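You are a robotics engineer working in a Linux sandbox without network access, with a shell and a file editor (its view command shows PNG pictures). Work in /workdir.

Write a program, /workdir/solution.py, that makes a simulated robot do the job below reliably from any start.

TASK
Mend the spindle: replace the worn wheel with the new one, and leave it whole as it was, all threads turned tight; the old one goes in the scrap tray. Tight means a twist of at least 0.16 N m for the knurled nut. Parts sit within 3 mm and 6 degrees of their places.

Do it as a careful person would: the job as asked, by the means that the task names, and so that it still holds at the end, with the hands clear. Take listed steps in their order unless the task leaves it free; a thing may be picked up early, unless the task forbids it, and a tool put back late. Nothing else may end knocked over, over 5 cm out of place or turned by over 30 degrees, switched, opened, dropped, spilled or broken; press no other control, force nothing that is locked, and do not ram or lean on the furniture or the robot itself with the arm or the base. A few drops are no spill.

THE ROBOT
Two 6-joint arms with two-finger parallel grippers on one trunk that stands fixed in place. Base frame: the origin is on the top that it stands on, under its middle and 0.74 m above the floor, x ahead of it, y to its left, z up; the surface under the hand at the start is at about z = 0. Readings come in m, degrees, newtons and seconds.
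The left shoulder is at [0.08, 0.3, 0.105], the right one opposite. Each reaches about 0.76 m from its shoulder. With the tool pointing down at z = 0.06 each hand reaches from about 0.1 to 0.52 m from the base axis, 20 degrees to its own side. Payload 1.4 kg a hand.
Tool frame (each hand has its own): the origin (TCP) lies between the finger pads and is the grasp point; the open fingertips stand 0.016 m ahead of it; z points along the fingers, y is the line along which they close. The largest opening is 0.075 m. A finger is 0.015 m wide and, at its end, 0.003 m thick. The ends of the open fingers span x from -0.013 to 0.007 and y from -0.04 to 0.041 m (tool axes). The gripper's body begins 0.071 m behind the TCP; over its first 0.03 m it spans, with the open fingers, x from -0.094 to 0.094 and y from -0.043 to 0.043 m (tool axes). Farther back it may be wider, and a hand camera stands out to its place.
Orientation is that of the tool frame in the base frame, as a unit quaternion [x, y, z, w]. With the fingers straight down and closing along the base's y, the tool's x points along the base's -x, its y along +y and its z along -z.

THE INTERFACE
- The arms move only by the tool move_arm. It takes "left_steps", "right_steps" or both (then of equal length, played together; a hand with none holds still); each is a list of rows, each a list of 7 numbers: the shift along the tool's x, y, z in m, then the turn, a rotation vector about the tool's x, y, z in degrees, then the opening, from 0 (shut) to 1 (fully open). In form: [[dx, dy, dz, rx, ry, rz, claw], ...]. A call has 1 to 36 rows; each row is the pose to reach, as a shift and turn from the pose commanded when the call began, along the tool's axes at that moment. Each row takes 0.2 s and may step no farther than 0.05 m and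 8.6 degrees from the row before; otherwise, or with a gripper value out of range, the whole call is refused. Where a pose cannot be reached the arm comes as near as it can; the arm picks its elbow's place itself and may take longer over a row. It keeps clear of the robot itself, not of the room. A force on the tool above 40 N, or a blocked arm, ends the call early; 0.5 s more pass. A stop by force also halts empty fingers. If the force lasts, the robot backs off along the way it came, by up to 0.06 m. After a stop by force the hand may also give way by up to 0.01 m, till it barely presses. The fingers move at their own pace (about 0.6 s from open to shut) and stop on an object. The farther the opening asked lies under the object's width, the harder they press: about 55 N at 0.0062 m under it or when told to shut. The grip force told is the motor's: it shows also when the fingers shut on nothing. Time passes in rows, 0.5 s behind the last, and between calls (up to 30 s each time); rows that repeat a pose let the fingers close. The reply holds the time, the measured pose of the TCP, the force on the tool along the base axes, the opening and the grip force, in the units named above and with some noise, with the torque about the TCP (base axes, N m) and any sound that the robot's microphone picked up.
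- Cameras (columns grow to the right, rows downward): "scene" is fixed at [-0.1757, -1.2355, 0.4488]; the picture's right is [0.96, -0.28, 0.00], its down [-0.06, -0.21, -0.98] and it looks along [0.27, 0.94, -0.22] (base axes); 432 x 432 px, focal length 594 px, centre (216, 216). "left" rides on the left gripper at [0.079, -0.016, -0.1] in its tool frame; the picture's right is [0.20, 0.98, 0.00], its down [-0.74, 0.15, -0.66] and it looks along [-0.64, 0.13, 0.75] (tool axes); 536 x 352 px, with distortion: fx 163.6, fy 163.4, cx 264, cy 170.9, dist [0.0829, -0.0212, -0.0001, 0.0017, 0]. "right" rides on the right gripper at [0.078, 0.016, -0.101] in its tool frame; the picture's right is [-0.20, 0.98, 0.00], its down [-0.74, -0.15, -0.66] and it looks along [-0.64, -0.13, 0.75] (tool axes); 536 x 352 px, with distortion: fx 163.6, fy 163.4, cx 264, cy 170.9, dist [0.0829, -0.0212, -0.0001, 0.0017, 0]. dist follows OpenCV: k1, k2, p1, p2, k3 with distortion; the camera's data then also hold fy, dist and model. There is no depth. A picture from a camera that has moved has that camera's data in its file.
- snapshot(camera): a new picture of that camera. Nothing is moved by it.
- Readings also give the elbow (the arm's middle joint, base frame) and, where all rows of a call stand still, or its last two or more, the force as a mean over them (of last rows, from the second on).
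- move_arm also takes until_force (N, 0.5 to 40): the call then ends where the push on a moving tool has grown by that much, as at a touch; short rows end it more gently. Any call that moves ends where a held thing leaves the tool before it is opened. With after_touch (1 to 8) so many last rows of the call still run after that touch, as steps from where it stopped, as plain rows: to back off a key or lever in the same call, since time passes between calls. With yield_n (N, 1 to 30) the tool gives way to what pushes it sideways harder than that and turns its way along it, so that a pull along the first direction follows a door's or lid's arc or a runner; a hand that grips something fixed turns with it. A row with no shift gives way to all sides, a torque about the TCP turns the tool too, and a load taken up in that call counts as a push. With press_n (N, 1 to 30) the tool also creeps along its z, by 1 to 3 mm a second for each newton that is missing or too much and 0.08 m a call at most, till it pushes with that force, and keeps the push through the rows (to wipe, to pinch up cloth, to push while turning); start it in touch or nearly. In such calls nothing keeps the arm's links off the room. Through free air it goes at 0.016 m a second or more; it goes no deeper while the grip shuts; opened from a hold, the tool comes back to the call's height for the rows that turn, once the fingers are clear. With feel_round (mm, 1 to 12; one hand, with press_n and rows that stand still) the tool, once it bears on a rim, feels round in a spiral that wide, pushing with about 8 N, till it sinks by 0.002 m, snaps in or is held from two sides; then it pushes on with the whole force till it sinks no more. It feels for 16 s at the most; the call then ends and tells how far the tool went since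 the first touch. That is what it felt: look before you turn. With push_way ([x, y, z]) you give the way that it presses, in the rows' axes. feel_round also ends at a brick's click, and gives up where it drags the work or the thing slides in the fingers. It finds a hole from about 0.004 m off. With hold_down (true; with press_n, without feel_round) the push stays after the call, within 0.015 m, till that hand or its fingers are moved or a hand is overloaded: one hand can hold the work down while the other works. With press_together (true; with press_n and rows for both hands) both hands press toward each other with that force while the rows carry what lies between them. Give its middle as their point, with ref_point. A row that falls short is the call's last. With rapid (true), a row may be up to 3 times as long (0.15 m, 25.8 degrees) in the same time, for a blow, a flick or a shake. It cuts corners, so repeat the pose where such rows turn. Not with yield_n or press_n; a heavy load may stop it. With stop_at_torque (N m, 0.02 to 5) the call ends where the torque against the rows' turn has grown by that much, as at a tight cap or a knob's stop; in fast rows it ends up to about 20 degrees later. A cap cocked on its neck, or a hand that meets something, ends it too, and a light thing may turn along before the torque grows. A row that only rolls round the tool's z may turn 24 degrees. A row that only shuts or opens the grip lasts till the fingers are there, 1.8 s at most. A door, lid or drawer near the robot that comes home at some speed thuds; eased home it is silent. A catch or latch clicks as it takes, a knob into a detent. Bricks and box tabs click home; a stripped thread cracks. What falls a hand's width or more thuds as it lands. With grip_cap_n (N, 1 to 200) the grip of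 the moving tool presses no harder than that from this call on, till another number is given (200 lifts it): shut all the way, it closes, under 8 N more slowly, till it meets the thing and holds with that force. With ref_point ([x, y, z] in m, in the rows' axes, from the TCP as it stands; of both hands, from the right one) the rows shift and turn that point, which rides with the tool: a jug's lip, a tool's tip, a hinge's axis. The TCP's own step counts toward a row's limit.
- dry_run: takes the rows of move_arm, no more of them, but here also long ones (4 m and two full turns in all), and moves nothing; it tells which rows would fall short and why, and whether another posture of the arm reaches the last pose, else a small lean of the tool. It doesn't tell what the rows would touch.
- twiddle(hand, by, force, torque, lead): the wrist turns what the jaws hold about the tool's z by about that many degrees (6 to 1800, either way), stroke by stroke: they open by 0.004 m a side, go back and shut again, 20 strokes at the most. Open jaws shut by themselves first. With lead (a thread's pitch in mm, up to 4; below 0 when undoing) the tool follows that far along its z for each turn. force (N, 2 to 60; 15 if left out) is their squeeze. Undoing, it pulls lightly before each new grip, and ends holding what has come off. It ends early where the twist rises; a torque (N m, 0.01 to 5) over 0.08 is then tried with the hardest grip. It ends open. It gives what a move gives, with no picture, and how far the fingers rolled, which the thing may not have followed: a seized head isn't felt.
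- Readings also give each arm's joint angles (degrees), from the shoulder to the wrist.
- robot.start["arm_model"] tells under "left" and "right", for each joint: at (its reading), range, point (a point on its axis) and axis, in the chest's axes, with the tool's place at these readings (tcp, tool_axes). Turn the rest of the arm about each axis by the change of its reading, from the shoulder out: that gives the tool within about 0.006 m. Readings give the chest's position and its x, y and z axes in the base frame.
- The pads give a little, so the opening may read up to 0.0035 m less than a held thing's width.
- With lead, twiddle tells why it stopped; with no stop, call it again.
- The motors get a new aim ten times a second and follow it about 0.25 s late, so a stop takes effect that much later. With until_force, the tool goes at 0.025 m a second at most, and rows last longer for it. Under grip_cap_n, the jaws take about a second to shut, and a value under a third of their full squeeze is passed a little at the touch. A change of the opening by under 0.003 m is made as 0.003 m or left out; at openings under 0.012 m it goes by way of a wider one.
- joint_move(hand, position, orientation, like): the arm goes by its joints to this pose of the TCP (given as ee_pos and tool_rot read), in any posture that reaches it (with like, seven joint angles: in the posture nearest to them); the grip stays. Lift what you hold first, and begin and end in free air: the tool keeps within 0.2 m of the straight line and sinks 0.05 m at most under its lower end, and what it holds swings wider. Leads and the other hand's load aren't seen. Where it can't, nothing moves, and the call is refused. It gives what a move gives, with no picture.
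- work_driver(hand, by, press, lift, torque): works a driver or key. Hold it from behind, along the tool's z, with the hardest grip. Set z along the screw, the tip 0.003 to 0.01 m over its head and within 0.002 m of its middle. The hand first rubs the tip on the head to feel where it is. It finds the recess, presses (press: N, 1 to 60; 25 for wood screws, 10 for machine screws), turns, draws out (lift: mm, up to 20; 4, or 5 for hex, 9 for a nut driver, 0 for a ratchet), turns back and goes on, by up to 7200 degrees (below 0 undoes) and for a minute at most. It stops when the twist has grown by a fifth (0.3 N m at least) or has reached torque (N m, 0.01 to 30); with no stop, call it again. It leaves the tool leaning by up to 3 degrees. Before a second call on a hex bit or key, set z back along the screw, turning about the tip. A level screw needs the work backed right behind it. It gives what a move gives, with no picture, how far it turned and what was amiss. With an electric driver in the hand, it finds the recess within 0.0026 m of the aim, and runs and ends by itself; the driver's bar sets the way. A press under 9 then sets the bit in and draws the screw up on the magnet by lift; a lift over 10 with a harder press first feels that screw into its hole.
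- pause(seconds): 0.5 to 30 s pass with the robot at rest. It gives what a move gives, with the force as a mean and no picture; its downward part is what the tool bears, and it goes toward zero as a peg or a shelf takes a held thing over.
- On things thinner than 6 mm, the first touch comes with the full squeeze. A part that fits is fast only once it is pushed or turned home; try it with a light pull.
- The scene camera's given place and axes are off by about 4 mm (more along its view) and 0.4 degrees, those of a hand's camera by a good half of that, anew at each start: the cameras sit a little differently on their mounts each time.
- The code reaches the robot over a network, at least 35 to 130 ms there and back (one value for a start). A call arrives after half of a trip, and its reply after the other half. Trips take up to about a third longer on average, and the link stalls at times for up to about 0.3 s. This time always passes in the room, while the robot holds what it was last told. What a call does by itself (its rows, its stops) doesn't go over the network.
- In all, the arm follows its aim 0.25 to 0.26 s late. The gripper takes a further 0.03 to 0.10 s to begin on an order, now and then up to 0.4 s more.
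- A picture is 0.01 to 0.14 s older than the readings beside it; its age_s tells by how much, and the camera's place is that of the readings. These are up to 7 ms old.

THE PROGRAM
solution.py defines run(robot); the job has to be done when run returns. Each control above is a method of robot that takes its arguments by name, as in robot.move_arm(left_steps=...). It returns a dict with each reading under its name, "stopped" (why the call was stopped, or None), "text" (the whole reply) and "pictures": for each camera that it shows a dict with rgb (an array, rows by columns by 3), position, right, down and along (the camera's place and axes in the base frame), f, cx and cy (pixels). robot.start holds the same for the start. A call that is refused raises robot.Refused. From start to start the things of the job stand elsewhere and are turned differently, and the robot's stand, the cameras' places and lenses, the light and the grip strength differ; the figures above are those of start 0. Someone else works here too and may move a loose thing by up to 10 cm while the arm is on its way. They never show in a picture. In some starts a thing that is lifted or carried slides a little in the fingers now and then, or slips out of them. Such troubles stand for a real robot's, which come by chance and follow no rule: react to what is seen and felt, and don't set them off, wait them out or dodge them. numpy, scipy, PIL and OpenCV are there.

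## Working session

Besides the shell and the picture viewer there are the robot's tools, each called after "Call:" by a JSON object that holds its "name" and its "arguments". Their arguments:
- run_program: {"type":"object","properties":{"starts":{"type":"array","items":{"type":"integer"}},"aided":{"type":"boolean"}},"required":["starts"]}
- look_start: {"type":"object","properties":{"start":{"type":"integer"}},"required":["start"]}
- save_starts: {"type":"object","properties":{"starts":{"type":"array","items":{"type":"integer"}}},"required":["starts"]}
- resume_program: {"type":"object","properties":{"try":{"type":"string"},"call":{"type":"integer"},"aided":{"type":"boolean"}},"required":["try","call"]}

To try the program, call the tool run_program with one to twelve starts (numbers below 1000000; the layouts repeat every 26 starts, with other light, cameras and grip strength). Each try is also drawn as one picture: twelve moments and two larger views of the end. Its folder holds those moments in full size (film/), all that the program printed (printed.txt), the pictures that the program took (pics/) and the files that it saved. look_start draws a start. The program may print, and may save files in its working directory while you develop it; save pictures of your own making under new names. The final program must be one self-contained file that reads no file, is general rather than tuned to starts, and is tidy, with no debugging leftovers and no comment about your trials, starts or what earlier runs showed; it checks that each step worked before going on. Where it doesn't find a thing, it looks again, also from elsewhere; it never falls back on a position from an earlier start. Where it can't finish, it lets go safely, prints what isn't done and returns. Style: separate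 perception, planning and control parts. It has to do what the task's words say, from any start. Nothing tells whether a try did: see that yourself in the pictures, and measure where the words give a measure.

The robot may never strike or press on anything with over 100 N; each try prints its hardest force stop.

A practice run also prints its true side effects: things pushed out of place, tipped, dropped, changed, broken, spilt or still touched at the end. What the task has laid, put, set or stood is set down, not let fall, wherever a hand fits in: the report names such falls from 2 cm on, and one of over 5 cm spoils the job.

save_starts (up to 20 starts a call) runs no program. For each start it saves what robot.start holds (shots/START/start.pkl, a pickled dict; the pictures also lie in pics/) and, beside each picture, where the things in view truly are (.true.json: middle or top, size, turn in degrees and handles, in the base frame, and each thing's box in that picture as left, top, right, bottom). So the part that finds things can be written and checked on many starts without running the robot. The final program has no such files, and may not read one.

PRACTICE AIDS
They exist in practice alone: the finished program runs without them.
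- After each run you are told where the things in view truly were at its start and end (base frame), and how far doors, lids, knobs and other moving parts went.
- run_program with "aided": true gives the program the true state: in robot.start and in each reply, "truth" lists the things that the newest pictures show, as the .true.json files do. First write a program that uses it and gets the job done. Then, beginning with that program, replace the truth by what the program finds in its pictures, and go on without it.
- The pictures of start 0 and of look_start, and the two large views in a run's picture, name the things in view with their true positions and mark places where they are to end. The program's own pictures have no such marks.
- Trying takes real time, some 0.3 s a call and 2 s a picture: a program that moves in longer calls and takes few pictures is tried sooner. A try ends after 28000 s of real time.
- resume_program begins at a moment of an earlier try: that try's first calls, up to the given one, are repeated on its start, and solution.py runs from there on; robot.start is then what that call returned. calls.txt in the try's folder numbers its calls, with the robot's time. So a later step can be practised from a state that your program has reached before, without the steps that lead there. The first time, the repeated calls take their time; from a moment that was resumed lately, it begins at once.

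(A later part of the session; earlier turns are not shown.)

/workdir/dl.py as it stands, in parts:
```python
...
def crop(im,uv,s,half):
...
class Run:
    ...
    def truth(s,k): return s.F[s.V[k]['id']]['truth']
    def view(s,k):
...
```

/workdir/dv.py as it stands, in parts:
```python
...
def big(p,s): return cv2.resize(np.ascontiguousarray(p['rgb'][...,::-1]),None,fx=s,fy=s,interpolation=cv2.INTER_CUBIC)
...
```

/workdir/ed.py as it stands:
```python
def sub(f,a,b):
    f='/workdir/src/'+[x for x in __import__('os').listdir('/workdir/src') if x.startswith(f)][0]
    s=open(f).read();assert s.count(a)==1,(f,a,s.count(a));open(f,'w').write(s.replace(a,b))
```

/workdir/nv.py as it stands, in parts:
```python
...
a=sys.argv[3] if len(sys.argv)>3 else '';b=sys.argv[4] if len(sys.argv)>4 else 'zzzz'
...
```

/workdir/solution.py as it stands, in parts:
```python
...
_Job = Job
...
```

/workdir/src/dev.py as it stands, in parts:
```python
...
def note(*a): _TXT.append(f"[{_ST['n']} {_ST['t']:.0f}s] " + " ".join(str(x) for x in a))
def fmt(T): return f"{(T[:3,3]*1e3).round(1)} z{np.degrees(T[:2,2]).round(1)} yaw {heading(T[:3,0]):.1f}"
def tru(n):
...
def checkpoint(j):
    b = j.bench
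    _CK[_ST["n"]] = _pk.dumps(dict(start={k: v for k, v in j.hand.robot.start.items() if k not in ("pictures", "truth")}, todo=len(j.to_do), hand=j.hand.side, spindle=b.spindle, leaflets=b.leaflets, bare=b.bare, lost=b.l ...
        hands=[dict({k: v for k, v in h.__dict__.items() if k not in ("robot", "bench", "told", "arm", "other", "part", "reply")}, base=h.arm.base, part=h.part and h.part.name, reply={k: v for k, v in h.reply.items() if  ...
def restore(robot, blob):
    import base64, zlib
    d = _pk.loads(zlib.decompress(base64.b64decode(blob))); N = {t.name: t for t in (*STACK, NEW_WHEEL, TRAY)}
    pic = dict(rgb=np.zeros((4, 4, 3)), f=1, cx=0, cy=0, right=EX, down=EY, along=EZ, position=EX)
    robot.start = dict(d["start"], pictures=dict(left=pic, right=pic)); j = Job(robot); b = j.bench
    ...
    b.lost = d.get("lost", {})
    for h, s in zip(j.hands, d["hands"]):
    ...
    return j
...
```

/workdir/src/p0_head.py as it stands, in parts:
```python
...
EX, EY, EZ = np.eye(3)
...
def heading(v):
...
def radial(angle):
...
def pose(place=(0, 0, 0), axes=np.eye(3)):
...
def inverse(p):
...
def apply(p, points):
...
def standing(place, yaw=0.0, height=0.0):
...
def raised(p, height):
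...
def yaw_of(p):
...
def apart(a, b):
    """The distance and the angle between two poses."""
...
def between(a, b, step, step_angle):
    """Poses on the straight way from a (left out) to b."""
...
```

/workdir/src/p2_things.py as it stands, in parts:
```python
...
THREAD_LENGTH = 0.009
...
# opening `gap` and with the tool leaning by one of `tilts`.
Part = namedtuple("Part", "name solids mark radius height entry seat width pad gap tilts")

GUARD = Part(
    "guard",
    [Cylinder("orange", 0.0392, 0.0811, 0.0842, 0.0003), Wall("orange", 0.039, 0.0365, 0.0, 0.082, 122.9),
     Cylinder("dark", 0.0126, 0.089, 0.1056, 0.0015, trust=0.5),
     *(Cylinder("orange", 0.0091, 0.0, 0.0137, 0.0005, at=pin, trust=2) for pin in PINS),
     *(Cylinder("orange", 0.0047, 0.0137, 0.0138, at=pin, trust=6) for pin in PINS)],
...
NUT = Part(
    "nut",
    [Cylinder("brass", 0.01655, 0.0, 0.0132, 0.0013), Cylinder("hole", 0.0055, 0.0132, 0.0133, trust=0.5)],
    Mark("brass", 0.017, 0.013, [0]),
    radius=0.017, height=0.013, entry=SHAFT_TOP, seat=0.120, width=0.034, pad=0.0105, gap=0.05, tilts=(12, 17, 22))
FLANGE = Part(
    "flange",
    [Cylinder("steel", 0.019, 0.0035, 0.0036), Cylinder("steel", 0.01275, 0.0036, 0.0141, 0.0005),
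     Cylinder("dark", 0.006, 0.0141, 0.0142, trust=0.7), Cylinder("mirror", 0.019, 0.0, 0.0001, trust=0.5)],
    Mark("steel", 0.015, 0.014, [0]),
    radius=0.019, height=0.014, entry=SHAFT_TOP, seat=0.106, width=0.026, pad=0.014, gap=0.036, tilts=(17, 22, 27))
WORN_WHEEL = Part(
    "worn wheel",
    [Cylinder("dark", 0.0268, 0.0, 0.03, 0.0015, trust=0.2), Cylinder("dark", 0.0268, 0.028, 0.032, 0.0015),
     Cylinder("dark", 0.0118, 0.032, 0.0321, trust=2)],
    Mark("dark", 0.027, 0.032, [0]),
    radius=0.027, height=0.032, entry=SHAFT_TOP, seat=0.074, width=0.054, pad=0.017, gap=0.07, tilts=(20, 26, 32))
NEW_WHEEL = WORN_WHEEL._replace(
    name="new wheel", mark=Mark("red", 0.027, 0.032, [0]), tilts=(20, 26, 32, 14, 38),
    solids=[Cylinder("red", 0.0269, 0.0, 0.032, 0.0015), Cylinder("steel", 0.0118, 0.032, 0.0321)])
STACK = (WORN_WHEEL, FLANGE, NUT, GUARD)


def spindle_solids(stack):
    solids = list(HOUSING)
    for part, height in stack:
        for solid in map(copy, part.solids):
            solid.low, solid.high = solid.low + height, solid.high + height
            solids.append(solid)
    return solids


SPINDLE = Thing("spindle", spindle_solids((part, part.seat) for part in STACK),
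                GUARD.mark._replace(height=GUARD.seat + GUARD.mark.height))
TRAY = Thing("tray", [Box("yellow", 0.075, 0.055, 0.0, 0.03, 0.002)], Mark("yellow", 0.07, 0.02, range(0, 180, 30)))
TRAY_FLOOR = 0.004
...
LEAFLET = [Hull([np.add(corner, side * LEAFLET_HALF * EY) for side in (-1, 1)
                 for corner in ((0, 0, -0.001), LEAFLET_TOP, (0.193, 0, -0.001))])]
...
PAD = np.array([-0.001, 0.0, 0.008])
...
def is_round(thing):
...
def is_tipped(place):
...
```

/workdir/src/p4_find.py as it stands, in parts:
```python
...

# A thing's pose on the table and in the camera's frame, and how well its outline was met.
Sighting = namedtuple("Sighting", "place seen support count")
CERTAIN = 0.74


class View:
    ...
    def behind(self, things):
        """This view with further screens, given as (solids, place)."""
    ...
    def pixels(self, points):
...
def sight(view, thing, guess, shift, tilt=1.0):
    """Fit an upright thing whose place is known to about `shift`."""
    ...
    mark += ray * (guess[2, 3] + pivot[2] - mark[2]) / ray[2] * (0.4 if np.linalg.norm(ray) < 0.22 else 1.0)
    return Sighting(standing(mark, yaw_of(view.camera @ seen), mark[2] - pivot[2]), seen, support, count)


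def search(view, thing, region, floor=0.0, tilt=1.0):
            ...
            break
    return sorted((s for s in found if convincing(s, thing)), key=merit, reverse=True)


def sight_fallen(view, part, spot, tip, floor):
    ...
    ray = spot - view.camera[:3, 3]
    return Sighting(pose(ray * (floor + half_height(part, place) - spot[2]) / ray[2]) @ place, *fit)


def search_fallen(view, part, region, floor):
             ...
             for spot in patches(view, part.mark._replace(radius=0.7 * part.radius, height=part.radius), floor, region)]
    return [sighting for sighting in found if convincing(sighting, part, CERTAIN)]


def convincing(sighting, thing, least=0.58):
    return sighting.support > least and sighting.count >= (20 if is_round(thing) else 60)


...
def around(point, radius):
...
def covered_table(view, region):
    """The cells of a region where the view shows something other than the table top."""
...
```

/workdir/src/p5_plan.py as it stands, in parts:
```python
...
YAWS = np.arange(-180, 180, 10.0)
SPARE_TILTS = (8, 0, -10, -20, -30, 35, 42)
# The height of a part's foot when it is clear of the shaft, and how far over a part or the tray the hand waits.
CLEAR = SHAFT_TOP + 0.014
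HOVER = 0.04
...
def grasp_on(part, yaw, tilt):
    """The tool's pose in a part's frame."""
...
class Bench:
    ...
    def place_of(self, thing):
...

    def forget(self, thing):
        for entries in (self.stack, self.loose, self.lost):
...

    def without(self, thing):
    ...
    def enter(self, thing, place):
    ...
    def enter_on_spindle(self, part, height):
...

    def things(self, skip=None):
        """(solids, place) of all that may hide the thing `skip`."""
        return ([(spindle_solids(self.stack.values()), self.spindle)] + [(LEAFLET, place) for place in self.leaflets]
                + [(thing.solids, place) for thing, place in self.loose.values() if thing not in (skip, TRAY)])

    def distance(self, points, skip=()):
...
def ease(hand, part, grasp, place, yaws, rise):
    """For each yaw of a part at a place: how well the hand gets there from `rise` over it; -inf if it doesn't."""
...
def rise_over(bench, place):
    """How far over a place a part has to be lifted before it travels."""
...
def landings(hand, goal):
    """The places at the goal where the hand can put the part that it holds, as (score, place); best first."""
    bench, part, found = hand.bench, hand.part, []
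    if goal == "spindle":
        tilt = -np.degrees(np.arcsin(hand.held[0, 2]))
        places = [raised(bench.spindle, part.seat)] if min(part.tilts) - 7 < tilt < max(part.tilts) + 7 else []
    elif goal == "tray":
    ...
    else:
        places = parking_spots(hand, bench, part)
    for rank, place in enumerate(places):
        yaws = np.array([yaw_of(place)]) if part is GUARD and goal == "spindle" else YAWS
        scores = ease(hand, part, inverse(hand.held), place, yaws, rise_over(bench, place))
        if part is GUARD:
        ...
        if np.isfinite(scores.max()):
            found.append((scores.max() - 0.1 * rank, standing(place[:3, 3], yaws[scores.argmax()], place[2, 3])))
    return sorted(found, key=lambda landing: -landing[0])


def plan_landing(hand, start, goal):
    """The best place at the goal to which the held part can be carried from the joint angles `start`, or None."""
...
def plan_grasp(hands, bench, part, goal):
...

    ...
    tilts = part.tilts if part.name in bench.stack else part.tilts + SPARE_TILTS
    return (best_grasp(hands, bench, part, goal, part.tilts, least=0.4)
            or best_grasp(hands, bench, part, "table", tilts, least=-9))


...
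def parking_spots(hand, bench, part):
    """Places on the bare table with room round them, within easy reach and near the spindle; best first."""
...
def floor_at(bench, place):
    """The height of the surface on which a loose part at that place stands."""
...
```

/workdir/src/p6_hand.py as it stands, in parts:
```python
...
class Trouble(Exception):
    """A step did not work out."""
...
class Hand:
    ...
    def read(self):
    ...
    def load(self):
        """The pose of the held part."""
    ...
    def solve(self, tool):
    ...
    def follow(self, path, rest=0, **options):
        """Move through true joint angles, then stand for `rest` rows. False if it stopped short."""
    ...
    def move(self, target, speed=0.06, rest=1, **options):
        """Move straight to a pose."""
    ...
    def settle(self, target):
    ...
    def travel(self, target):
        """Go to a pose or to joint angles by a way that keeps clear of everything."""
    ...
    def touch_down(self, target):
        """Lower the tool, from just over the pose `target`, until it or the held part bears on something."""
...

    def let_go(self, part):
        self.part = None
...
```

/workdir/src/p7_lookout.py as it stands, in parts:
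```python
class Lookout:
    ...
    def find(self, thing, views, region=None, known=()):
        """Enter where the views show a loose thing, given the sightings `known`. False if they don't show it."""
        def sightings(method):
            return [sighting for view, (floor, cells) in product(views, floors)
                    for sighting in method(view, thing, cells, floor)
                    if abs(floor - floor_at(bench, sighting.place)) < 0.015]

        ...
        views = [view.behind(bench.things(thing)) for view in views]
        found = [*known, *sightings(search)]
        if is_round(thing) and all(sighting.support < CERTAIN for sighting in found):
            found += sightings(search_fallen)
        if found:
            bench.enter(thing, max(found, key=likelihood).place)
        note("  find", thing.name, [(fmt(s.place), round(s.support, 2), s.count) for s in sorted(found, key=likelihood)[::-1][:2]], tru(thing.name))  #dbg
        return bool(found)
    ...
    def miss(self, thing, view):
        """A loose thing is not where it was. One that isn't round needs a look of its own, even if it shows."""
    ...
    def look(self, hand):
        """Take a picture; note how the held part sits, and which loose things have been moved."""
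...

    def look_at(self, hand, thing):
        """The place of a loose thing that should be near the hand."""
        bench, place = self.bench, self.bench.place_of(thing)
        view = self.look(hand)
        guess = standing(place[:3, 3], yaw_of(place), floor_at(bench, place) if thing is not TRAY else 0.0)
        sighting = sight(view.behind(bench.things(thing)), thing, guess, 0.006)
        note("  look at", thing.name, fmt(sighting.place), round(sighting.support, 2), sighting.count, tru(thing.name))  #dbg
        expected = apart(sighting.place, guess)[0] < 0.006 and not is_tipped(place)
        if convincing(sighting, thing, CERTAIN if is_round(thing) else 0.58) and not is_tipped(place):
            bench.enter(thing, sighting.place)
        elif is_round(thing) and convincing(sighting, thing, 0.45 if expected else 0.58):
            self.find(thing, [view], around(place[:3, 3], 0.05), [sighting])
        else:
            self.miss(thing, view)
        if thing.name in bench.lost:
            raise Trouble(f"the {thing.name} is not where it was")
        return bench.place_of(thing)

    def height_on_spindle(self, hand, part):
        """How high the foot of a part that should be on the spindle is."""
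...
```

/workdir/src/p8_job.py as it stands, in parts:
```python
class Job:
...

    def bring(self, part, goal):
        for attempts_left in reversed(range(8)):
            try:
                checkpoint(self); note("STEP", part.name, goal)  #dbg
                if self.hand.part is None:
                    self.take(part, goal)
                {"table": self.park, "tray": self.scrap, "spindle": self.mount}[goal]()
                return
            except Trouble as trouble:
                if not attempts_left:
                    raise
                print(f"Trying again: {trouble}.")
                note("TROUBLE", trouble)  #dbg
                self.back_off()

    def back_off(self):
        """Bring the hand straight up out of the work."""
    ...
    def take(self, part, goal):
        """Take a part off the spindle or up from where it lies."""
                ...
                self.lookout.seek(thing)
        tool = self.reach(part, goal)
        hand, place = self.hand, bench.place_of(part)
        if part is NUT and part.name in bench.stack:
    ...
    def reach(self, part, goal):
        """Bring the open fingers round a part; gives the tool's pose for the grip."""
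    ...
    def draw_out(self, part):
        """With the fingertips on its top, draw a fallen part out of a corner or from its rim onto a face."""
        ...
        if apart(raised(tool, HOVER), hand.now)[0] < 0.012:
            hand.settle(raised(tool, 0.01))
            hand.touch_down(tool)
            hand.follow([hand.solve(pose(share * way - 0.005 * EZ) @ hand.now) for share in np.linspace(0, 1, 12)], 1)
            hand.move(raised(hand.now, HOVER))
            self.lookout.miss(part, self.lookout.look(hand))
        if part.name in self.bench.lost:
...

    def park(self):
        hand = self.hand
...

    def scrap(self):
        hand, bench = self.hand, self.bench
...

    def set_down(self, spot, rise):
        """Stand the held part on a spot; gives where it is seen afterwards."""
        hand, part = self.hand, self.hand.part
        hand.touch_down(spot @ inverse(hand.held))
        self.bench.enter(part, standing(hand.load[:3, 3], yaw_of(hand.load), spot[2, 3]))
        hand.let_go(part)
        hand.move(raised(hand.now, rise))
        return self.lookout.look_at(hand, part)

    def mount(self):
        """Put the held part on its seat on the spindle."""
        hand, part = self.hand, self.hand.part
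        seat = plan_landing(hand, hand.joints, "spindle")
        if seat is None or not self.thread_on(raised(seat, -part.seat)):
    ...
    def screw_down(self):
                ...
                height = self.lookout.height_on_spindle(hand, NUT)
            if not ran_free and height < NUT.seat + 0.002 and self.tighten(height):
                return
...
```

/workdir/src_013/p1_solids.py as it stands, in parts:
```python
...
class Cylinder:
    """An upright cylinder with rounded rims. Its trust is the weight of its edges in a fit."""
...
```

```bash
cd /workdir && python3 nv.py 15 47 | cut -c1-420 | head -40
```

```text
0 STEP nut table
2 find nut [('[308.6 -62.8 17.1] z[14.2 55.5] y-14.3', 1.0, 32), ('[317.2 -51.1 0.] y0.0', 0.59, 23)] T[0.31, -0.051] f-0.001 y-14 t90
5 look at nut [312.4 -59.9 3.8] y-14.3 0.28 19 T[0.31, -0.051] f-0.001 y-14 t90 | find nut [('[311.3 -49.1 17.1] z[-14.9 -55.3] y-15.6', 0.98, 54), ('[311.2 -49.1 17.2] z[-14.8 -55.3] y-15.8', 0.98, 54)] T[0.31, -0.051] f-0.001 y-14 t90 | DRAW left [308. -52.7 49.8] z[7.4 -12.8] y120.0 [-0.0099 -0.0388 0.]
10 down 0.001 [308.8 -52.7 55.3] z[7.5 -13.2] y120.4 [0.6, -1.0, 0.6]
14 find nut [('[305.2 -60.7 17.] z[13.6 55.7] y-13.7', 0.94, 48)] T[0.307, -0.05] f-0.004 y-14 t90
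16 look at nut [309.6 -63.2 -1.2] y-13.7 0.21 14 T[0.307, -0.05] f-0.004 y-14 t90 | find nut [('[304.2 -62.5 17.] z[15.1 55.3] y-15.2', 0.88, 59), ('[304.2 -62.5 17.] z[15. 55.3] y-15.0', 0.88, 59)] T[0.307, -0.05] f-0.004 y-14 t90 | DRAW left [304.3 -53.5 49.8] z[7.4 -12.8] y120.0 [-0.0095 -0.0389 0.]
20 down 0.004 [306.1 -54.6 58.6] z[7.3 -13.3] y120.4 [-0.5, 0.6, 0.2]
24 find nut [('[307.8 -48.1 17.] z[-13.7 -55.6] y-13.7', 0.76, 41)] T[0.307, -0.05] f-0.004 y-14 t90
26 look at nut [314.6 -63.7 0.4] y-13.7 0.23 15 T[0.307, -0.05] f-0.004 y-14 t90 | find nut [('[309. -48.8 17.] z[-14.5 -55.4] y-14.6', 0.98, 55), ('[308.9 -48.7 17.1] z[-14.3 -55.5] y-14.7', 0.98, 54)] T[0.307, -0.05] f-0.004 y-14 t90 | DRAW left [305.7 -52.3 49.7] z[7.4 -12.8] y120.0 [-0.0096 -0.0388 -0.]
31 down 0.004 [306.8 -53.4 59.] z[7.3 -13.1] y120.7 [-0.5, 0.3, -0.6]
35 find nut [('[308.3 -47.7 17.2] z[-14.1 -55.5] y-14.7', 0.83, 45), ('[306.9 -62.2 17.2] z[12.1 56.] y-11.8', 0.86, 36)] T[0.307, -0.05] f-0.004 y-14 t90 | TROUBLE the fingers did not get round the nut | STEP nut table
37 look at nut [311.7 -58.1 3.6] y-14.7 0.18 12 T[0.307, -0.05] f-0.004 y-14 t90 | find nut [('[308.8 -49. 17.] z[-14.2 -55.5] y-14.4', 0.96, 53), ('[308.8 -49. 17.] z[-14.3 -55.5] y-14.5', 0.96, 53)] T[0.307, -0.05] f-0.004 y-14 t90 | DRAW left [305.6 -52.5 49.7] z[7.4 -12.8] y120.0 [-0.0099 -0.0388 -0.]
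43 down 0.001 [306.3 -53.2 55.5] z[7.2 -13.1] y120.6 [-0.1, 0.5, 0.3]
47 find nut [('[307.9 -48.8 17.] z[-13.7 -55.6] y-13.8', 0.8, 45), ('[308. -48.8 17.] z[-13.6 -55.6] y-13.8', 0.79, 44)] T[0.307, -0.05] f-0.004 y-14 t90
49 look at nut [309.1 -61.4 6.4] y-13.8 0.24 17 T[0.307, -0.05] f-0.004 y-14 t90 | find nut [('[309.2 -49.1 17.] z[-13.9 -55.6] y-14.1', 0.95, 52), ('[309.2 -49.1 17.1] z[-14.1 -55.5] y-14.6', 0.95, 52)] T[0.307, -0.05] f-0.004 y-14 t90 | DRAW left [306. -52.7 49.7] z[7.4 -12.8] y120.0 [-0.0096 -0.0388 -0.]
56 down -0.002 [306.8 -53.9 53.6] z[7.3 -13.1] y120.6 [1.8, -1.9, 2.5]
60 find nut [('[297.7 -78.3 2.9] y0.0', 0.83, 69)] T[0.3, -0.074] f0.0 y53 t180
63 look at nut [297. -78.4 1.3] y0.0 0.94 77 T[0.3, -0.074] f0.0 y53 t180
65 look at nut [296.7 -77.7 1.1] y0.0 0.97 70 T[0.3, -0.074] f0.0 y53 t180
71 ih[(0.68, 34)] | took right 0.0323 [7. 0. 16.2] z[-38.3 0.] T[0.298, -0.074] f0.033 y53 t180
73 ih[(0.96, 48)] | park [310. -370. 0.] y-20.0 0
78 down -0.005 [311. -370.7 -0.1] z[-0. 0.1] y-19.9 [-2.9, 2.0, 5.2]
82 look at nut [311.6 -369.7 0.2] y-19.7 1.0 87 T[0.318, -0.365] f0.0 y-91 t180
84 real 142
```

```bash
cd /workdir && python3 - <<'E'
from ed import sub
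sub('p8','''            hand.touch_down(tool)
            hand.follow([hand.solve(pose(share * way - 0.005 * EZ) @ hand.now) for share in np.linspace(0, 1, 12)], 1)
''','''            pressed = raised(tool, -0.011)
            hand.move(pressed, 0.02)
            hand.follow([hand.solve(step) for step in between(pressed, pose(way) @ pressed, 0.004, 6)], rest=1)
''')
E
cat > x_drag.py <<'E'
_m = _Job.mend
def _one(s):
    s.bring(*s.to_do.pop(0)); s.bring(*s.to_do.pop(0))
    for p in (NUT, FLANGE, NEW_WHEEL):
        note("TEST", p.name)
        try: s.draw_out(p)
        except Trouble as t: note("TR", t)
    _m(s)
_Job.mend = _one
E
python3 mk.py resume 13 47 145 x_drag.py
```

```text
[24, 47, 145]
2020 lines
```

Call:
{"name": "resume_program", "arguments": {"try": "013_start47", "call": 145, "aided": true}}

```text
start 47: the program ran to its end; ended at 3739 s after 1486 calls; force stops 0; side effects: none; picture: runs/016_start47/film.png
truly, at the start (base frame, m): new wheel middle [0.178, -0.221, 0.016], turned 87.0 degrees; wheel flange middle [0.2, -0.07, 0.113], turned -90.0 degrees; wheel guard middle [0.2, -0.07, 0.117], turned -90.0 degrees; worn wheel middle [0.2, -0.07, 0.09], turned -90.0 degrees; scrap top [0.217, 0.181, 0.004], turned -119.0 degrees; leaflet middle [0.46, -0.167, 0.133], turned -74.0 degrees; scrap tray middle [0.217, 0.181, 0.015], turned -119.0 degrees; lid knob middle [0.15, 0.52, 0.01], turned -90.0 degrees; guide pillar middle [0.099, -0.595, 0.053], turned -90.0 degrees; die spring middle [0.245, -0.665, 0.015], turned -90.0 degrees; die bush middle [0.18, -0.65, 0.011], turned -90.0 degrees; guide pillar middle [0.051, -0.595, 0.053], turned -90.0 degrees; tumbler lid middle [0.22, 0.665, 0.011], turned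 -90.0 degrees; bowl nut middle [0.035, 0.52, 0.014], turned -90.0 degrees
truly, at the end (base frame, m): new wheel middle [0.2, -0.07, 0.09], turned 56.0 degrees; wheel flange middle [0.2, -0.07, 0.113], turned -67.0 degrees; wheel guard middle [0.247, -0.473, 0.053], turned 161.0 degrees; knurled nut middle [0.2, -0.07, 0.127], turned -37.0 degrees; worn wheel middle [0.203, 0.161, 0.02], turned -76.0 degrees; scrap top [0.217, 0.181, 0.004], turned -119.0 degrees; lid knob middle [0.15, 0.52, 0.01], turned -90.0 degrees; guide pillar middle [0.099, -0.595, 0.053], turned -90.0 degrees; bowl nut middle [0.035, 0.52, 0.014], turned -90.0 degrees; guide pillar middle [0.051, -0.595, 0.053], turned -90.0 degrees; punch middle [0.099, -0.64, 0.034], turned -90.0 degrees; thick washer middle [0.035, 0.585, 0.017], turned -90.0 degrees; die bush middle [0.18, -0.65, 0.011], turned -90.0 degrees; tumbler lid middle [0.22, 0.665, 0.011], turned -90.0 degrees; die spring middle [0.245, -0.665, 0.015], turned -90.0 degrees; coil spring middle [0.035, 0.63, 0.027], turned -90.0 degrees
Trying again: the new wheel did not go on the spindle.
Trying again: the nut did not get tight.
Trying again: the nut did not come off.
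Trying again: the nut did not come off.
Trying again: the nut did not come off.
Trying again: the nut did not come off.
Trying again: the nut did not come off.
Trying again: the nut did not come off.
Stopped: the nut did not come off.
Not done: nut to the spindle, guard to the spindle.
```

```bash
cd /workdir && grep -E "DRAW|find|TEST|TR|look at" runs/016_start47/notes.txt | cut -c1-200 | sed 's/  */ /g' | head -40; grep -E "stroke|tighten" runs/016_start47/notes.txt | tail -5
```

```text
[2 296s] find nut [('[308. -62.9 17.2] z[17.2 54.7] yaw -18.6', 1.0, 32), ('[316.8 -51.5 0. ] z[0. 0.] yaw -0.0', 0.62, 24)] T[0.31, -0.051] foot -0.001 yaw -14 tilt 90
[5 311s] look at nut [313. -59.8 1.7] z[0. 0.] yaw -18.6 0.29 19 T[0.31, -0.051] foot -0.001 yaw -14 tilt 90
[5 311s] find nut [('[311.2 -49.2 17.2] z[-15. -55.3] yaw -15.9', 0.98, 54), ('[311.2 -49.2 17.3] z[-14.8 -55.3] yaw -16.1', 0.96, 52)] T[0.31, -0.051] foot -0.001 yaw -14 tilt 90
[5 311s] DRAW left [308. -52.7 49.8] z[ 7.4 -12.8] yaw 120.0 [-0.012 -0.0382 0. ]
[12 326s] find nut [('[299.2 -74.8 3.5] z[0. 0.] yaw 0.0', 0.76, 66)] T[0.302, -0.071] foot 0.0 yaw 68 tilt 180
[15 338s] look at nut [301. -76.7 1. ] z[0. 0.] yaw 0.0 0.94 64 T[0.302, -0.071] foot 0.0 yaw 68 tilt 180
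[17 341s] look at nut [299.9 -76.1 1.9] z[0. 0.] yaw 0.0 0.93 37 T[0.302, -0.071] foot 0.0 yaw 68 tilt 180
[35 362s] look at nut [ 308.3 -371.2 0.3] z[0. 0.] yaw -19.9 0.95 80 T[0.316, -0.366] foot 0.0 yaw 78 tilt 180
[54 387s] look at flange [101.2 79.4 2.6] z[0. 0.] yaw 99.7 0.78 93 T[0.1, 0.08] foot 0.0 yaw -48 tilt 0
[54 387s] TEST nut
[56 398s] look at nut [ 307.4 -374. -0.7] z[0. 0.] yaw -19.9 0.92 78 T[0.316, -0.366] foot 0.0 yaw 78 tilt 180
[56 398s] DRAW right [ 308.4 -374.2 28.3] z[0. 0.] yaw 170.0 [-0.02 0.0346 0. ]
[63 410s] find nut [('[ 307.4 -372.8 0.1] z[0. 0.] yaw 0.0', 0.97, 70)] T[0.316, -0.366] foot 0.0 yaw 78 tilt 180
[63 410s] TEST flange
[66 424s] look at flange [98.6 75.6 4.7] z[0. 0.] yaw 99.7 0.86 108 T[0.1, 0.08] foot 0.0 yaw -48 tilt 0
[66 424s] DRAW left [98.9 74.7 34.7] z[0. 0.] yaw 110.0 [-0.0346 0.02 0. ]
[73 436s] find flange [('[80.2 83.6 5.2] z[0. 0.] yaw -0.0', 0.82, 82)] T[0.082, 0.088] foot 0.0 yaw -37 tilt 0
[73 436s] TEST new wheel
[76 449s] look at new wheel [ 170.8 -226.2 1.8] z[0. 0.] yaw -0.0 1.0 126 T[0.178, -0.221] foot 0.0 yaw 87 tilt 0
[76 449s] DRAW right [ 175.9 -226.2 49. ] z[-14.8 0. ] yaw 180.0 [ 0.02 -0.0346 0. ]
[81 458s] find new wheel [('[ 177.4 -246.9 2.2] z[0. 0.] yaw -0.0', 1.0, 103)] T[0.185, -0.242] foot 0.0 yaw 83 tilt 0
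[94 480s] look at tray [222.5 179.8 1.1] z[0. 0.] yaw 60.6 0.82 141 T[0.217, 0.181] foot 0.0 yaw -119 tilt 0
[102 489s] look at worn wheel [208.3 159.5 6.5] z[0. 0.] yaw 70.0 0.83 69 T[0.203, 0.161] foot 0.004 yaw -76 tilt 0
[105 497s] look at new wheel [ 177.5 -247.5 2. ] z[0. 0.] yaw -0.0 1.0 143 T[0.185, -0.242] foot 0.0 yaw 83 tilt 0
[107 500s] look at new wheel [ 177.9 -247.5 1.6] z[0. 0.] yaw 0.0 1.0 177 T[0.185, -0.242] foot 0.0 yaw 83 tilt 0
[124 520s] look at new wheel [ 279.7 -261.2 1. ] z[0. 0.] yaw -69.9 1.0 145 T[0.288, -0.256] foot 0.0 yaw 3 tilt 0
[124 520s] TROUBLE the new wheel did not go on the spindle
[128 528s] look at new wheel [ 282.8 -262.6 -0. ] z[0. 0.] yaw -69.9 1.0 161 T[0.288, -0.256] foot 0.0 yaw 3 tilt 0
[130 531s] look at new wheel [ 282.3 -263.6 -0.1] z[0. 0.] yaw -69.9 0.94 172 T[0.288, -0.256] foot 0.0 yaw 3 tilt 0
[161 567s] look at flange [83.3 88.3 2.2] z[0. 0.] yaw 0.0 0.77 88 T[0.082, 0.088] foot 0.0 yaw -37 tilt 0
[164 571s] look at flange [85.2 88.2 2.2] z[0. 0.] yaw 0.0 0.76 91 T[0.082, 0.088] foot 0.0 yaw -37 tilt 0
[166 574s] look at flange [84.5 88.5 2.3] z[0. 0.] yaw 0.0 0.72 72 T[0.082, 0.088] foot 0.0 yaw -37 tilt 0
[166 574s] find flange [('[84.5 88.5 2.3] z[0. 0.] yaw -0.0', 0.72, 72), ('[84.5 88.5 2.3] z[0. 0.] yaw 0.0', 0.72, 72)] T[0.082, 0.088] foot 0.0 yaw -37 tilt 0
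[194 610s] look at nut [ 308.1 -374.2 -0.9] z[0. 0.] yaw 0.0 0.97 82 T[0.316, -0.366] foot 0.0 yaw 78 tilt 180
[196 613s] look at nut [ 307.2 -373.7 -0.8] z[0. 0.] yaw 0.0 0.93 92 T[0.316, -0.366] foot 0.0 yaw 78 tilt 180
[369 1034s] TROUBLE the nut did not get tight
[529 1422s] TROUBLE the nut did not come off
[688 1804s] TROUBLE the nut did not come off
[847 2192s] TROUBLE the nut did not come off
[1006 2577s] TROUBLE the nut did not come off
[349 982s]   stroke 31 True 0.1208 0.033 [0.7, -1.9, 1.6] [0.03, 0.01, 0.08]
[353 993s]   stroke 32 True 0.1203 0.0333 [0.9, -1.2, -0.2] [-0.01, 0.0, 0.05]
[357 1004s]   stroke 33 True 0.12 0.033 [0.9, 0.8, 1.1] [0.05, 0.04, 0.03]
[362 1016s]   stroke 34 True 0.1209 0.0326 [-0.2, -1.7, -1.6] [0.03, -0.02, 0.01]
[366 1027s]   stroke 35 True 0.1204 0.0323 [0.7, -0.6, 1.2] [0.0, -0.05, 0.07]
```

```bash
cd /workdir && python3 nv.py 16 47 "STEP nut spindle" | head -32 | cut -c1-330;  OMP_NUM_THREADS=1 python3 - <<'E'
from dl import *
ims=[]
for (n,s,ks) in ((16,47,(194,196,199,35)),(13,17,None),(13,28,None)):
    R=Run(n,s)
    if ks is None:
        import re
        t=open(f'runs/{n:03d}_start{s}/notes.txt').read();k=[int(m[1]) for m in re.finditer(r'\[(\d+) \d+s\]   look at nut',t)][-1];ks=(k,min(x for x in R.V if x>k))
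    for k in ks:
        k=min(x for x in R.V if x>=k);v=R.view(k);t=R.truth(k)['knurled nut'];uv=v.pixels(np.array(t['centre']));im=crop(big(R.p(k),5),uv,5,200).copy();cv2.putText(im,f"{n} {k} t{t['tilt']}",(5,20),0,.7,(0,255,255),2);ims.append(im)
cv2.imwrite('v/a.png',np.vstack([np.hstack(ims[i:i+4]) for i in range(0,len(ims),4)]))
E
```

```text
191 STEP nut spindle
194 look at nut [308.1 -374.2 -0.9] y0.0 0.97 82 T[0.316, -0.366] f0.0 y78 t180
196 look at nut [307.2 -373.7 -0.8] y0.0 0.93 92 T[0.316, -0.366] f0.0 y78 t180
200 ih[(0.96, 63)] | took right 0.0326 [0. 0.1 18.] z[-11.9 0.] T[0.313, -0.365] f0.037 y78 t179
202 ih[(0.96, 65)] | sp 0.9 251 | fix[0.6 0.3 -0.2] load [0.9 -0. 154.1] z[-0. -0.1] y60.1 held [-0. 0. 18.3] z[-11.9 0.] T[0.201, -0.07] f0.153 y157 t179
204 ih[(0.98, 66)] | sp 0.91 241 | fix[0.1 0.1 0.] load [-0.4 -1.9 147.2] z[0.4 0.5] y60.2 held [-0. 0. 18.3] z[-11.9 0.] T[0.2, -0.072] f0.146 y157 t179
206 ih[(0.98, 67)] | sp 0.93 247 | fix[0.1 0.2 -0.1] load [-0.8 -0.8 144.3] z[0.3 0.4] y60.4 held [0. 0.1 18.3] z[-11.9 0.] T[0.199, -0.071] f0.143 y157 t179
208 ih[(1.0, 68)] | sp 0.9 237 | fix[-0.3 0.2 -0.1] load [-0.5 0.5 141.3] z[0.2 0.3] y60.4 held [0. 0.1 18.3] z[-11.9 0.] T[0.2, -0.069] f0.14 y157 t179
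211 in 0.124 [0. -0.6 123.3] z[0.3 0.6] y60.5 [0.4, 0.3, -1.2]
212 ih[(0.88, 54)] | sp 0.95 218 | fix[-0.5 0.4 -0.3] load [-0.4 -0.1 122.9] z[0.4 0.6] y60.8 held [-0.1 0.1 18.4] z[-11.9 0.] T[0.2, -0.07] f0.122 y158 t179
214 stroke 0 True 0.129 0.0326 [0.6, 1.4, 0.4] [0.03, 0.02, 0.02]
217 sp 0.94 257 | fix[0.8 -0.9 0.4] | on sp nut 0.89 68 [0. -0.1 121.] z[-0.1 -0.] y-0.0 T[0.2, -0.07] f0.12 y97 t180
219 stroke 1 True 0.121 0.0323 [-1.5, -1.0, 2.7] [-0.06, -0.03, 0.03]
223 stroke 2 True 0.1205 0.0323 [0.0, -1.3, 1.3] [-0.01, -0.01, 0.02]
227 stroke 3 True 0.12 0.0323 [0.2, -1.0, -0.5] [-0.01, -0.01, -0.01]
230 sp 0.95 258 | fix[-0. 0. 0.] | on sp nut 0.94 73 [0.3 -0. 121.1] z[0. 0.2] y-0.0 T[0.2, -0.069] f0.12 y107 t180
232 stroke 4 True 0.1211 0.0326 [1.5, 0.5, 0.3] [-0.02, 0.03, 0.02]
236 stroke 5 True 0.1206 0.0326 [-0.4, -1.3, 0.0] [-0.03, -0.02, 0.06]
240 stroke 6 True 0.1201 0.0326 [-0.8, -2.2, -0.9] [0.01, 0.01, 0.03]
243 sp 0.94 251 | fix[-0. 0. 0.1] | on sp nut 0.9 73 [0.4 -0.1 120.7] z[0.1 -0.4] y-0.0 T[0.2, -0.07] f0.12 y109 t180
245 stroke 7 True 0.1207 0.0326 [-0.2, -0.9, -0.6] [-0.01, 0.03, 0.04]
249 stroke 8 True 0.1202 0.0326 [0.7, 0.2, 2.2] [0.0, 0.02, 0.08]
253 stroke 9 True 0.12 0.0326 [0.7, 0.5, 1.1] [-0.03, -0.03, 0.02]
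256 sp 0.94 254 | fix[0.1 0.2 -0.2] | on sp nut 0.91 72 [0.6 0.1 120.9] z[0.2 -0.] y0.0 T[0.2, -0.069] f0.12 y109 t180
258 stroke 10 True 0.1209 0.0326 [0.5, -1.4, 0.2] [-0.01, 0.02, 0.06]
262 stroke 11 True 0.1204 0.0326 [-0.3, -2.7, 0.0] [0.01, -0.03, 0.06]
266 stroke 12 True 0.12 0.0326 [-0.4, -1.5, 0.4] [0.02, 0.0, 0.02]
269 sp 0.94 252 | fix[-0. -0. 0.1] | on sp nut 0.88 69 [0.3 -0. 120.9] z[-0. 0.1] y-0.0 T[0.2, -0.07] f0.12 y109 t180
271 stroke 13 True 0.1209 0.0326 [0.7, 0.5, 0.8] [-0.01, -0.03, 0.03]
275 stroke 14 True 0.1204 0.0326 [-0.4, -1.9, -1.0] [0.0, 0.01, 0.04]
279 stroke 15 True 0.12 0.0326 [1.3, 0.7, 1.5] [0.03, 0.03, 0.02]Exception ignored on flushing sys.stdout:
BrokenPipeError: [Errno 32] Broken pipe
```

View /workdir/v/a.png

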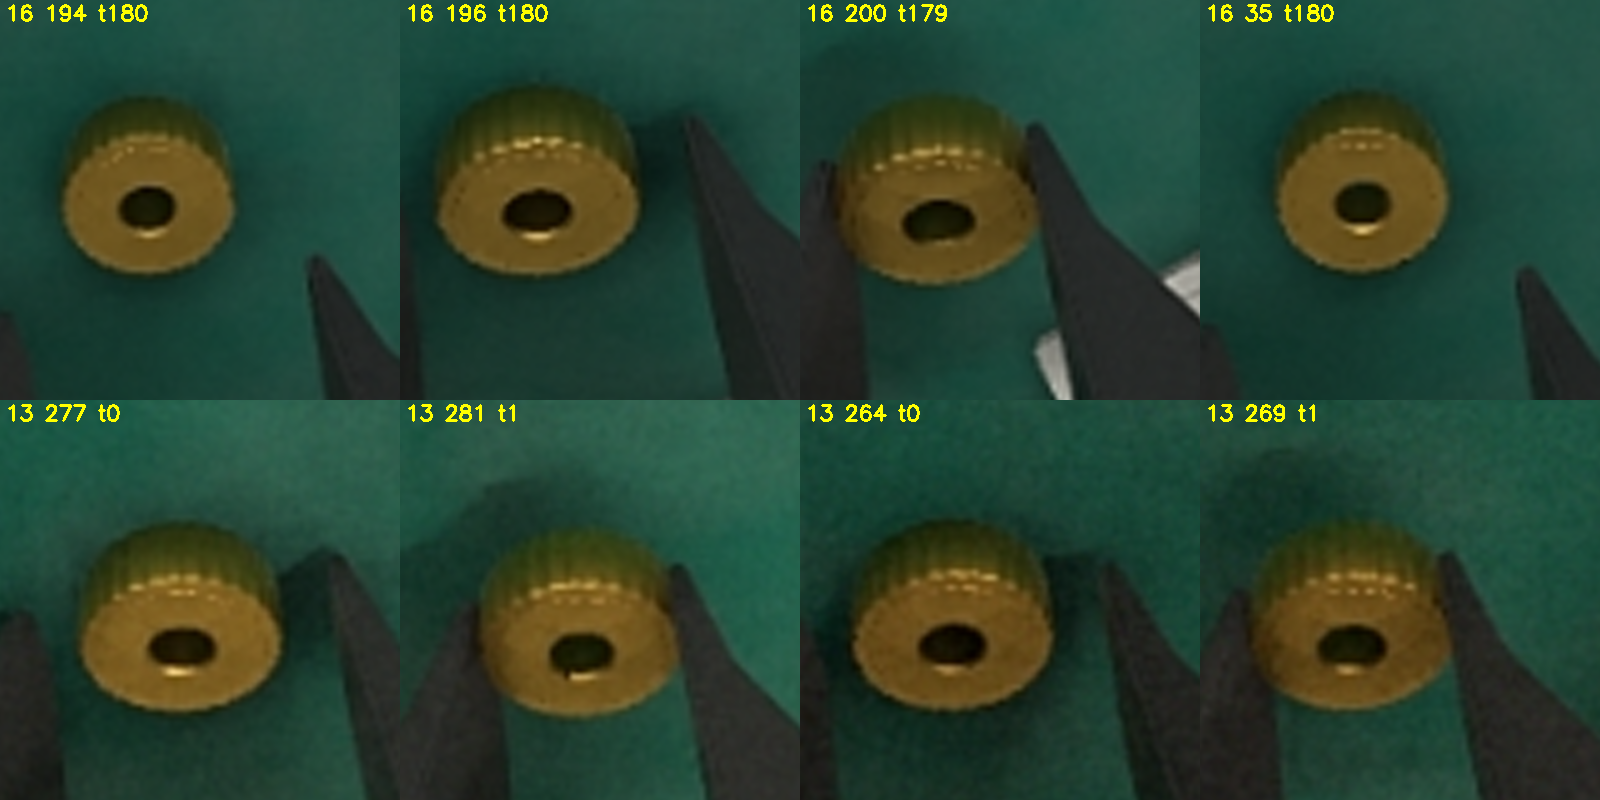

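```bash
cd /workdir && cat > e.py <<'E'
from ed import sub
sub('p2','''entry seat width pad gap tilts")''','''entry seat width pad gap tilts upside_down", defaults=[False])''')
sub('p2','''STACK = (WORN_WHEEL, FLANGE, NUT, GUARD)
''','''STACK = (WORN_WHEEL, FLANGE, NUT, GUARD)
UPSIDE_DOWN = (
    NUT._replace(upside_down=True),
    FLANGE._replace(upside_down=True, width=0.038, pad=0.012, gap=0.054,
                    solids=[Cylinder("steel", 0.019, 0.0105, 0.014), Cylinder("dark", 0.006, 0.014, 0.0141, trust=3)]))


def turned_over(part):
    return next(other for other in STACK + UPSIDE_DOWN if other.name == part.name and other is not part)


def faces(thing):
    """The ways up of a thing that a picture tells apart."""
    return (thing, turned_over(thing)) if thing.name == FLANGE.name else (thing,)
''')
sub('p4','''# A thing's pose on the table and in the camera's frame, and how well its outline was met.
Sighting = namedtuple("Sighting", "place seen support count")''','''# A thing with its pose on the table and in the camera's frame, and how well its outline was met.
Sighting = namedtuple("Sighting", "thing place seen support count")''')
sub('p4','return Sighting(standing(mark,','return Sighting(thing, standing(mark,')
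sub('p4','return Sighting(pose(ray','return Sighting(part, pose(ray')
sub('p5','''    def forget(self, thing):''','''    def as_it_lies(self, part):
        return {**self.stack, **self.loose}[part.name][0]

    def forget(self, thing):''')
sub('p5','''    def things(self, skip=None):
        """(solids, place) of all that may hide the thing `skip`."""
        return ([(spindle_solids(self.stack.values()), self.spindle)] + [(LEAFLET, place) for place in self.leaflets]
                + [(thing.solids, place) for thing, place in self.loose.values() if thing not in (skip, TRAY)])
''','''    def things(self, skip):
        """(solids, place) of all that may hide the thing `skip`."""
        return ([(spindle_solids(self.stack.values()), self.spindle)] + [(LEAFLET, place) for place in self.leaflets]
                + [(thing.solids, place) for thing, place in self.without(skip).without(TRAY).loose.values()])
''')
sub('p5','''    bench, part, found = hand.bench, hand.part, []
    if goal == "spindle":
        tilt = -np.degrees(np.arcsin(hand.held[0, 2]))
''','''    bench, part, grasp, found = hand.bench, hand.part, inverse(hand.held), []
    tilt = -np.degrees(np.arcsin(hand.held[0, 2]))
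    if goal == "spindle":
''')
sub('p5','''    else:
        places = parking_spots(hand, bench, part)
''','''    elif goal == "rim":
        places = [] if min(TURNING_TILTS) + 7 < tilt < max(TURNING_TILTS) - 7 else parking_spots(hand, bench, part)
        grasp = grasp_on(part._replace(pad=part.radius), 0, -35 if tilt > 0 else 45)
    else:
        places = parking_spots(hand, bench, part)
''')
sub('p5','''ease(hand, part, inverse(hand.held), place, yaws, rise_over(bench, place))''','''ease(hand, part, grasp, place, yaws, rise_over(bench, place))''')
sub('p5','''            found.append((scores.max() - 0.1 * rank, standing(place[:3, 3], yaws[scores.argmax()], place[2, 3])))
''','''            tool = standing(place[:3, 3], yaws[scores.argmax()], place[2, 3]) @ grasp
            found.append((scores.max() - 0.1 * rank, tool @ hand.held))
''')
sub('p5','''SPARE_TILTS = (8, 0, -10, -20, -30, 35, 42)
''','''SPARE_TILTS = (8, 0, -10, -20, -30, 35, 42)
TURNING_TILTS = (40, -30)
''')
sub('p5','''part, goal, part.tilts, least=0.4)''','''part, goal, TURNING_TILTS if goal == "rim" else part.tilts, least=0.4)''')
sub('p6','''    def let_go(self, part):''','''    def drag(self, start, way, press, **options):
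        """Bear down at a pose, by aiming `press` under it, and move sideways by `way`."""
        self.move(raised(start, 0.01))
        self.settle(raised(start, 0.01))
        pressed = raised(start, -press)
        self.move(pressed, 0.02)
        self.follow([self.solve(step) for step in between(pressed, pose(way) @ pressed, 0.003, 6)], 1, **options)

    def let_go(self, part):''')
sub('p7','''        def sightings(method):
            return [sighting for view, (floor, cells) in product(views, floors)
                    for sighting in method(view, thing, cells, floor)
''','''        def sightings(method, things):
            return [sighting for view, face, (floor, cells) in product(views, things, floors)
                    for sighting in method(view, face, cells, floor)
''')
sub('p7','*sightings(search)]','*sightings(search, faces(thing))]')
sub('p7','sightings(search_fallen)','sightings(search_fallen, [thing])')
sub('p7','bench.enter(thing, max(found, key=likelihood).place)','bench.enter(*max(found, key=likelihood)[:2])')
sub('p7','[(fmt(s.place), round(s.support, 2), s.count) for','[(fmt(s.place), round(s.support, 2), s.count, "UD" * (s.thing[-1] is True)) for')
s=open('src/p7_lookout.py').read();a=s.index('    def look_at(self');b=s.index('    def height_on_spindle')
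open('src/p7_lookout.py','w').write(s[:a]+'''    def look_at(self, hand, thing):
        """The place of a loose thing that should be near the hand."""
        bench, place = self.bench, self.bench.place_of(thing)
        view = self.look(hand)
        guess = standing(place[:3, 3], yaw_of(place), floor_at(bench, place) if thing is not TRAY else 0.0)
        sightings = [sight(view.behind(bench.things(thing)), face, guess, 0.006) for face in faces(thing)]
        best = max(sightings, key=likelihood)
        note("  look at", thing.name, fmt(best.place), [(round(s.support, 2), s.count) for s in sightings], tru(thing.name))  #dbg
        if convincing(best, CERTAIN if is_round(thing) else FAIR) and not is_tipped(place):
            bench.enter(best.thing, best.place)
        elif is_round(thing) and convincing(best, WEAK if apart(best.place, guess)[0] < 0.006 else FAIR):
            self.find(thing, [view], around(place[:3, 3], 0.05), [best])
        else:
            self.miss(thing, view)
        if thing.name in bench.lost or bench.as_it_lies(thing) is not thing:
            raise Trouble(f"the {thing.name} does not lie as it did")
        return bench.place_of(thing)

'''+s[b:])
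sub('p4','''CERTAIN = 0.74
''','''WEAK, FAIR, CERTAIN = 0.45, 0.58, 0.74
''')
sub('p4','''def convincing(sighting, thing, least=0.58):
    return sighting.support > least and sighting.count >= (20 if is_round(thing) else 60)''','''def convincing(sighting, least=FAIR):
    return sighting.support > least and sighting.count >= (20 if is_round(sighting.thing) else 60)''')
sub('p4','convincing(sighting, part, CERTAIN)','convincing(sighting, CERTAIN)')
sub('p4','sorted((s for s in found if convincing(s, thing)), key=merit, reverse=True)','sorted(filter(convincing, found), key=merit, reverse=True)')
s=open('src/p8_job.py').read();a=s.index('    def bring(self');b=s.index('    def back_off')
s=s[:a]+'''    def bring(self, part, goal):
        for _ in range(12):
            try:
                checkpoint(self); note("STEP", part.name, goal)  #dbg
                if self.hand.part is None:
                    self.take(part, goal)
                if not self.hand.part.upside_down:
                    return {"table": self.park, "tray": self.scrap, "spindle": self.mount}[goal]()
                self.turn_over()
            except Trouble as trouble:
                print(f"Trouble: {trouble}.")
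                note("TROUBLE", trouble)  #dbg
                self.back_off()
        raise Trouble(f"the {part.name} could not be brought to the {goal}")

'''+s[b:]
a=s.index('    def park(self');b=s.index('    def scrap')
s=s[:a]+'''    def carry_to_free_spot(self, goal):
        """Carry the held part over a spot that the camera shows to be bare; gives its pose there, or None."""
        hand = self.hand
        for _ in range(3):
            spot = plan_landing(hand, hand.joints, goal)
            if spot is None:
                break
            hand.travel(raised(spot, HOVER) @ inverse(hand.held))
            taken = covered_table(self.lookout.look(hand), around(spot[:3, 3], hand.part.radius + 0.012))
            note("  park", fmt(spot), taken.sum())  #dbg
            if taken.sum() < 4:
                return spot
            self.bench.bare &= ~taken
        return None

    def park(self):
        spot = self.carry_to_free_spot("table")
        if spot is None:
            raise Trouble(f"there is no free spot for the {self.hand.part.name}")
        self.set_down(spot, HOVER)

    def turn_over(self):
        """Stand the held part on its rim, and roll it on between loose fingers until it tips onto its other face."""
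        hand, spot = self.hand, self.carry_to_free_spot("rim")
        if spot is None:
            return self.park()
        hand.drag(spot @ inverse(hand.held), 0.026 * radial(heading(spot[:3, 2])), 0.009, grip_cap_n=4)
        hand.look(); note("ROLLED", hand.width, fmt(hand.now), hand.reply[hand.side + "_wrist_force"], tru(hand.part.name))  #dbg
        self.leave(turned_over(hand.part), standing(apply(hand.now, PAD)), HOVER)

'''+s[b:]
a=s.index('    def set_down(self');b=s.index('    def mount')
s=s[:a]+'''    def set_down(self, spot, rise):
        """Stand the held part on a spot; gives where it is seen afterwards."""
        hand = self.hand
        hand.touch_down(spot @ inverse(hand.held))
        return self.leave(hand.part, standing(hand.load[:3, 3], yaw_of(hand.load), spot[2, 3]), rise)

    def leave(self, part, place, rise):
        self.bench.enter(part, place)
        self.hand.let_go(self.hand.part)
        self.hand.move(raised(self.hand.now, rise))
        return self.lookout.look_at(self.hand, part)

'''+s[b:]
open('src/p8_job.py','w').write(s)
sub('p8','''        tool = self.reach(part, goal)
''','''        part = bench.as_it_lies(part)
        tool = self.reach(part, "rim" if part.upside_down else goal)
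''')
sub('p8','''            hand.settle(raised(tool, 0.01))
            pressed = raised(tool, -0.011)
            hand.move(pressed, 0.02)
            hand.follow([hand.solve(step) for step in between(pressed, pose(way) @ pressed, 0.004, 6)], rest=1)
''','''            hand.drag(tool, way, 0.014)
''')
sub('p8','''            if not ran_free and height < NUT.seat + 0.002''','''            if stroke == 0 and height < NUT.seat + THREAD_LENGTH / 3:
                self.bench.enter_on_spindle(turned_over(NUT), height)
                raise Trouble("the thread does not take the nut this way up")
            if not ran_free and height < NUT.seat + 0.002''')
sub('dev','stack={k: v[1] for k, v in b.stack.items()}, loose={k: v[1] for k, v in b.loose.items()},\n        hands','ud=[k for k, v in {**b.stack, **b.loose}.items() if v[0][-1] is True], stack={k: v[1] for k, v in b.stack.items()}, loose={k: v[1] for k, v in b.loose.items()},\n        hands')
sub('dev','''    pic = dict(rgb''','''    N.update({k: turned_over(N[k]) for k in d.get("ud", [])})
    pic = dict(rgb''')
E
python3 e.py
cat > x_flip.py <<'E'
def _one(s):
    s.bring(*s.to_do.pop(0)); s.bring(*s.to_do.pop(0))
    s.to_do.insert(0, (NUT, "table"))
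    s.bench.enter(turned_over(NUT), s.bench.place_of(NUT))
    s.bring(NUT, "table")
_Job.mend = _one
E
python3 mk.py resume 13 47 145 x_flip.py
```

```text
[24, 47, 145]
2067 lines
```

Call:
{"name": "resume_program", "arguments": {"try": "013_start47", "call": 145, "aided": true}}

```text
start 47: the program ran to its end; ended at 475 s after 105 calls; force stops 0; side effects: none; picture: runs/017_start47/film.png
truly, at the start (base frame, m): new wheel middle [0.178, -0.221, 0.016], turned 87.0 degrees; wheel flange middle [0.2, -0.07, 0.113], turned -90.0 degrees; wheel guard middle [0.2, -0.07, 0.117], turned -90.0 degrees; worn wheel middle [0.2, -0.07, 0.09], turned -90.0 degrees; scrap top [0.217, 0.181, 0.004], turned -119.0 degrees; leaflet middle [0.46, -0.167, 0.133], turned -74.0 degrees; scrap tray middle [0.217, 0.181, 0.015], turned -119.0 degrees; lid knob middle [0.15, 0.52, 0.01], turned -90.0 degrees; guide pillar middle [0.099, -0.595, 0.053], turned -90.0 degrees; die spring middle [0.245, -0.665, 0.015], turned -90.0 degrees; die bush middle [0.18, -0.65, 0.011], turned -90.0 degrees; guide pillar middle [0.051, -0.595, 0.053], turned -90.0 degrees; tumbler lid middle [0.22, 0.665, 0.011], turned -90.0 degrees; bowl nut middle [0.035, 0.52, 0.014], turned -90.0 degrees
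truly, at the end (base frame, m): new wheel middle [0.178, -0.221, 0.016], turned 87.0 degrees; wheel flange middle [0.1, 0.08, 0.007], turned -48.0 degrees; wheel guard middle [0.247, -0.473, 0.053], turned 161.0 degrees; knurled nut middle [0.317, -0.362, 0.007], turned 40.0 degrees; worn wheel middle [0.2, -0.07, 0.09], turned -88.0 degrees; scrap top [0.217, 0.181, 0.004], turned -119.0 degrees; lid knob middle [0.15, 0.52, 0.01], turned -90.0 degrees; guide pillar middle [0.099, -0.595, 0.053], turned -90.0 degrees; bowl nut middle [0.035, 0.52, 0.014], turned -90.0 degrees; guide pillar middle [0.051, -0.595, 0.053], turned -90.0 degrees; thick washer middle [0.035, 0.585, 0.017], turned -90.0 degrees; punch middle [0.099, -0.64, 0.034], turned -90.0 degrees; die bush middle [0.18, -0.65, 0.011], turned -90.0 degrees; tumbler lid middle [0.22, 0.665, 0.011], turned -90.0 degrees; die spring middle [0.245, -0.665, 0.015], turned -90.0 degrees; coil spring middle [0.035, 0.63, 0.027], turned -90.0 degrees
The new wheel is on, the nut is tight, the guard is back and the worn wheel lies in the scrap tray.
```

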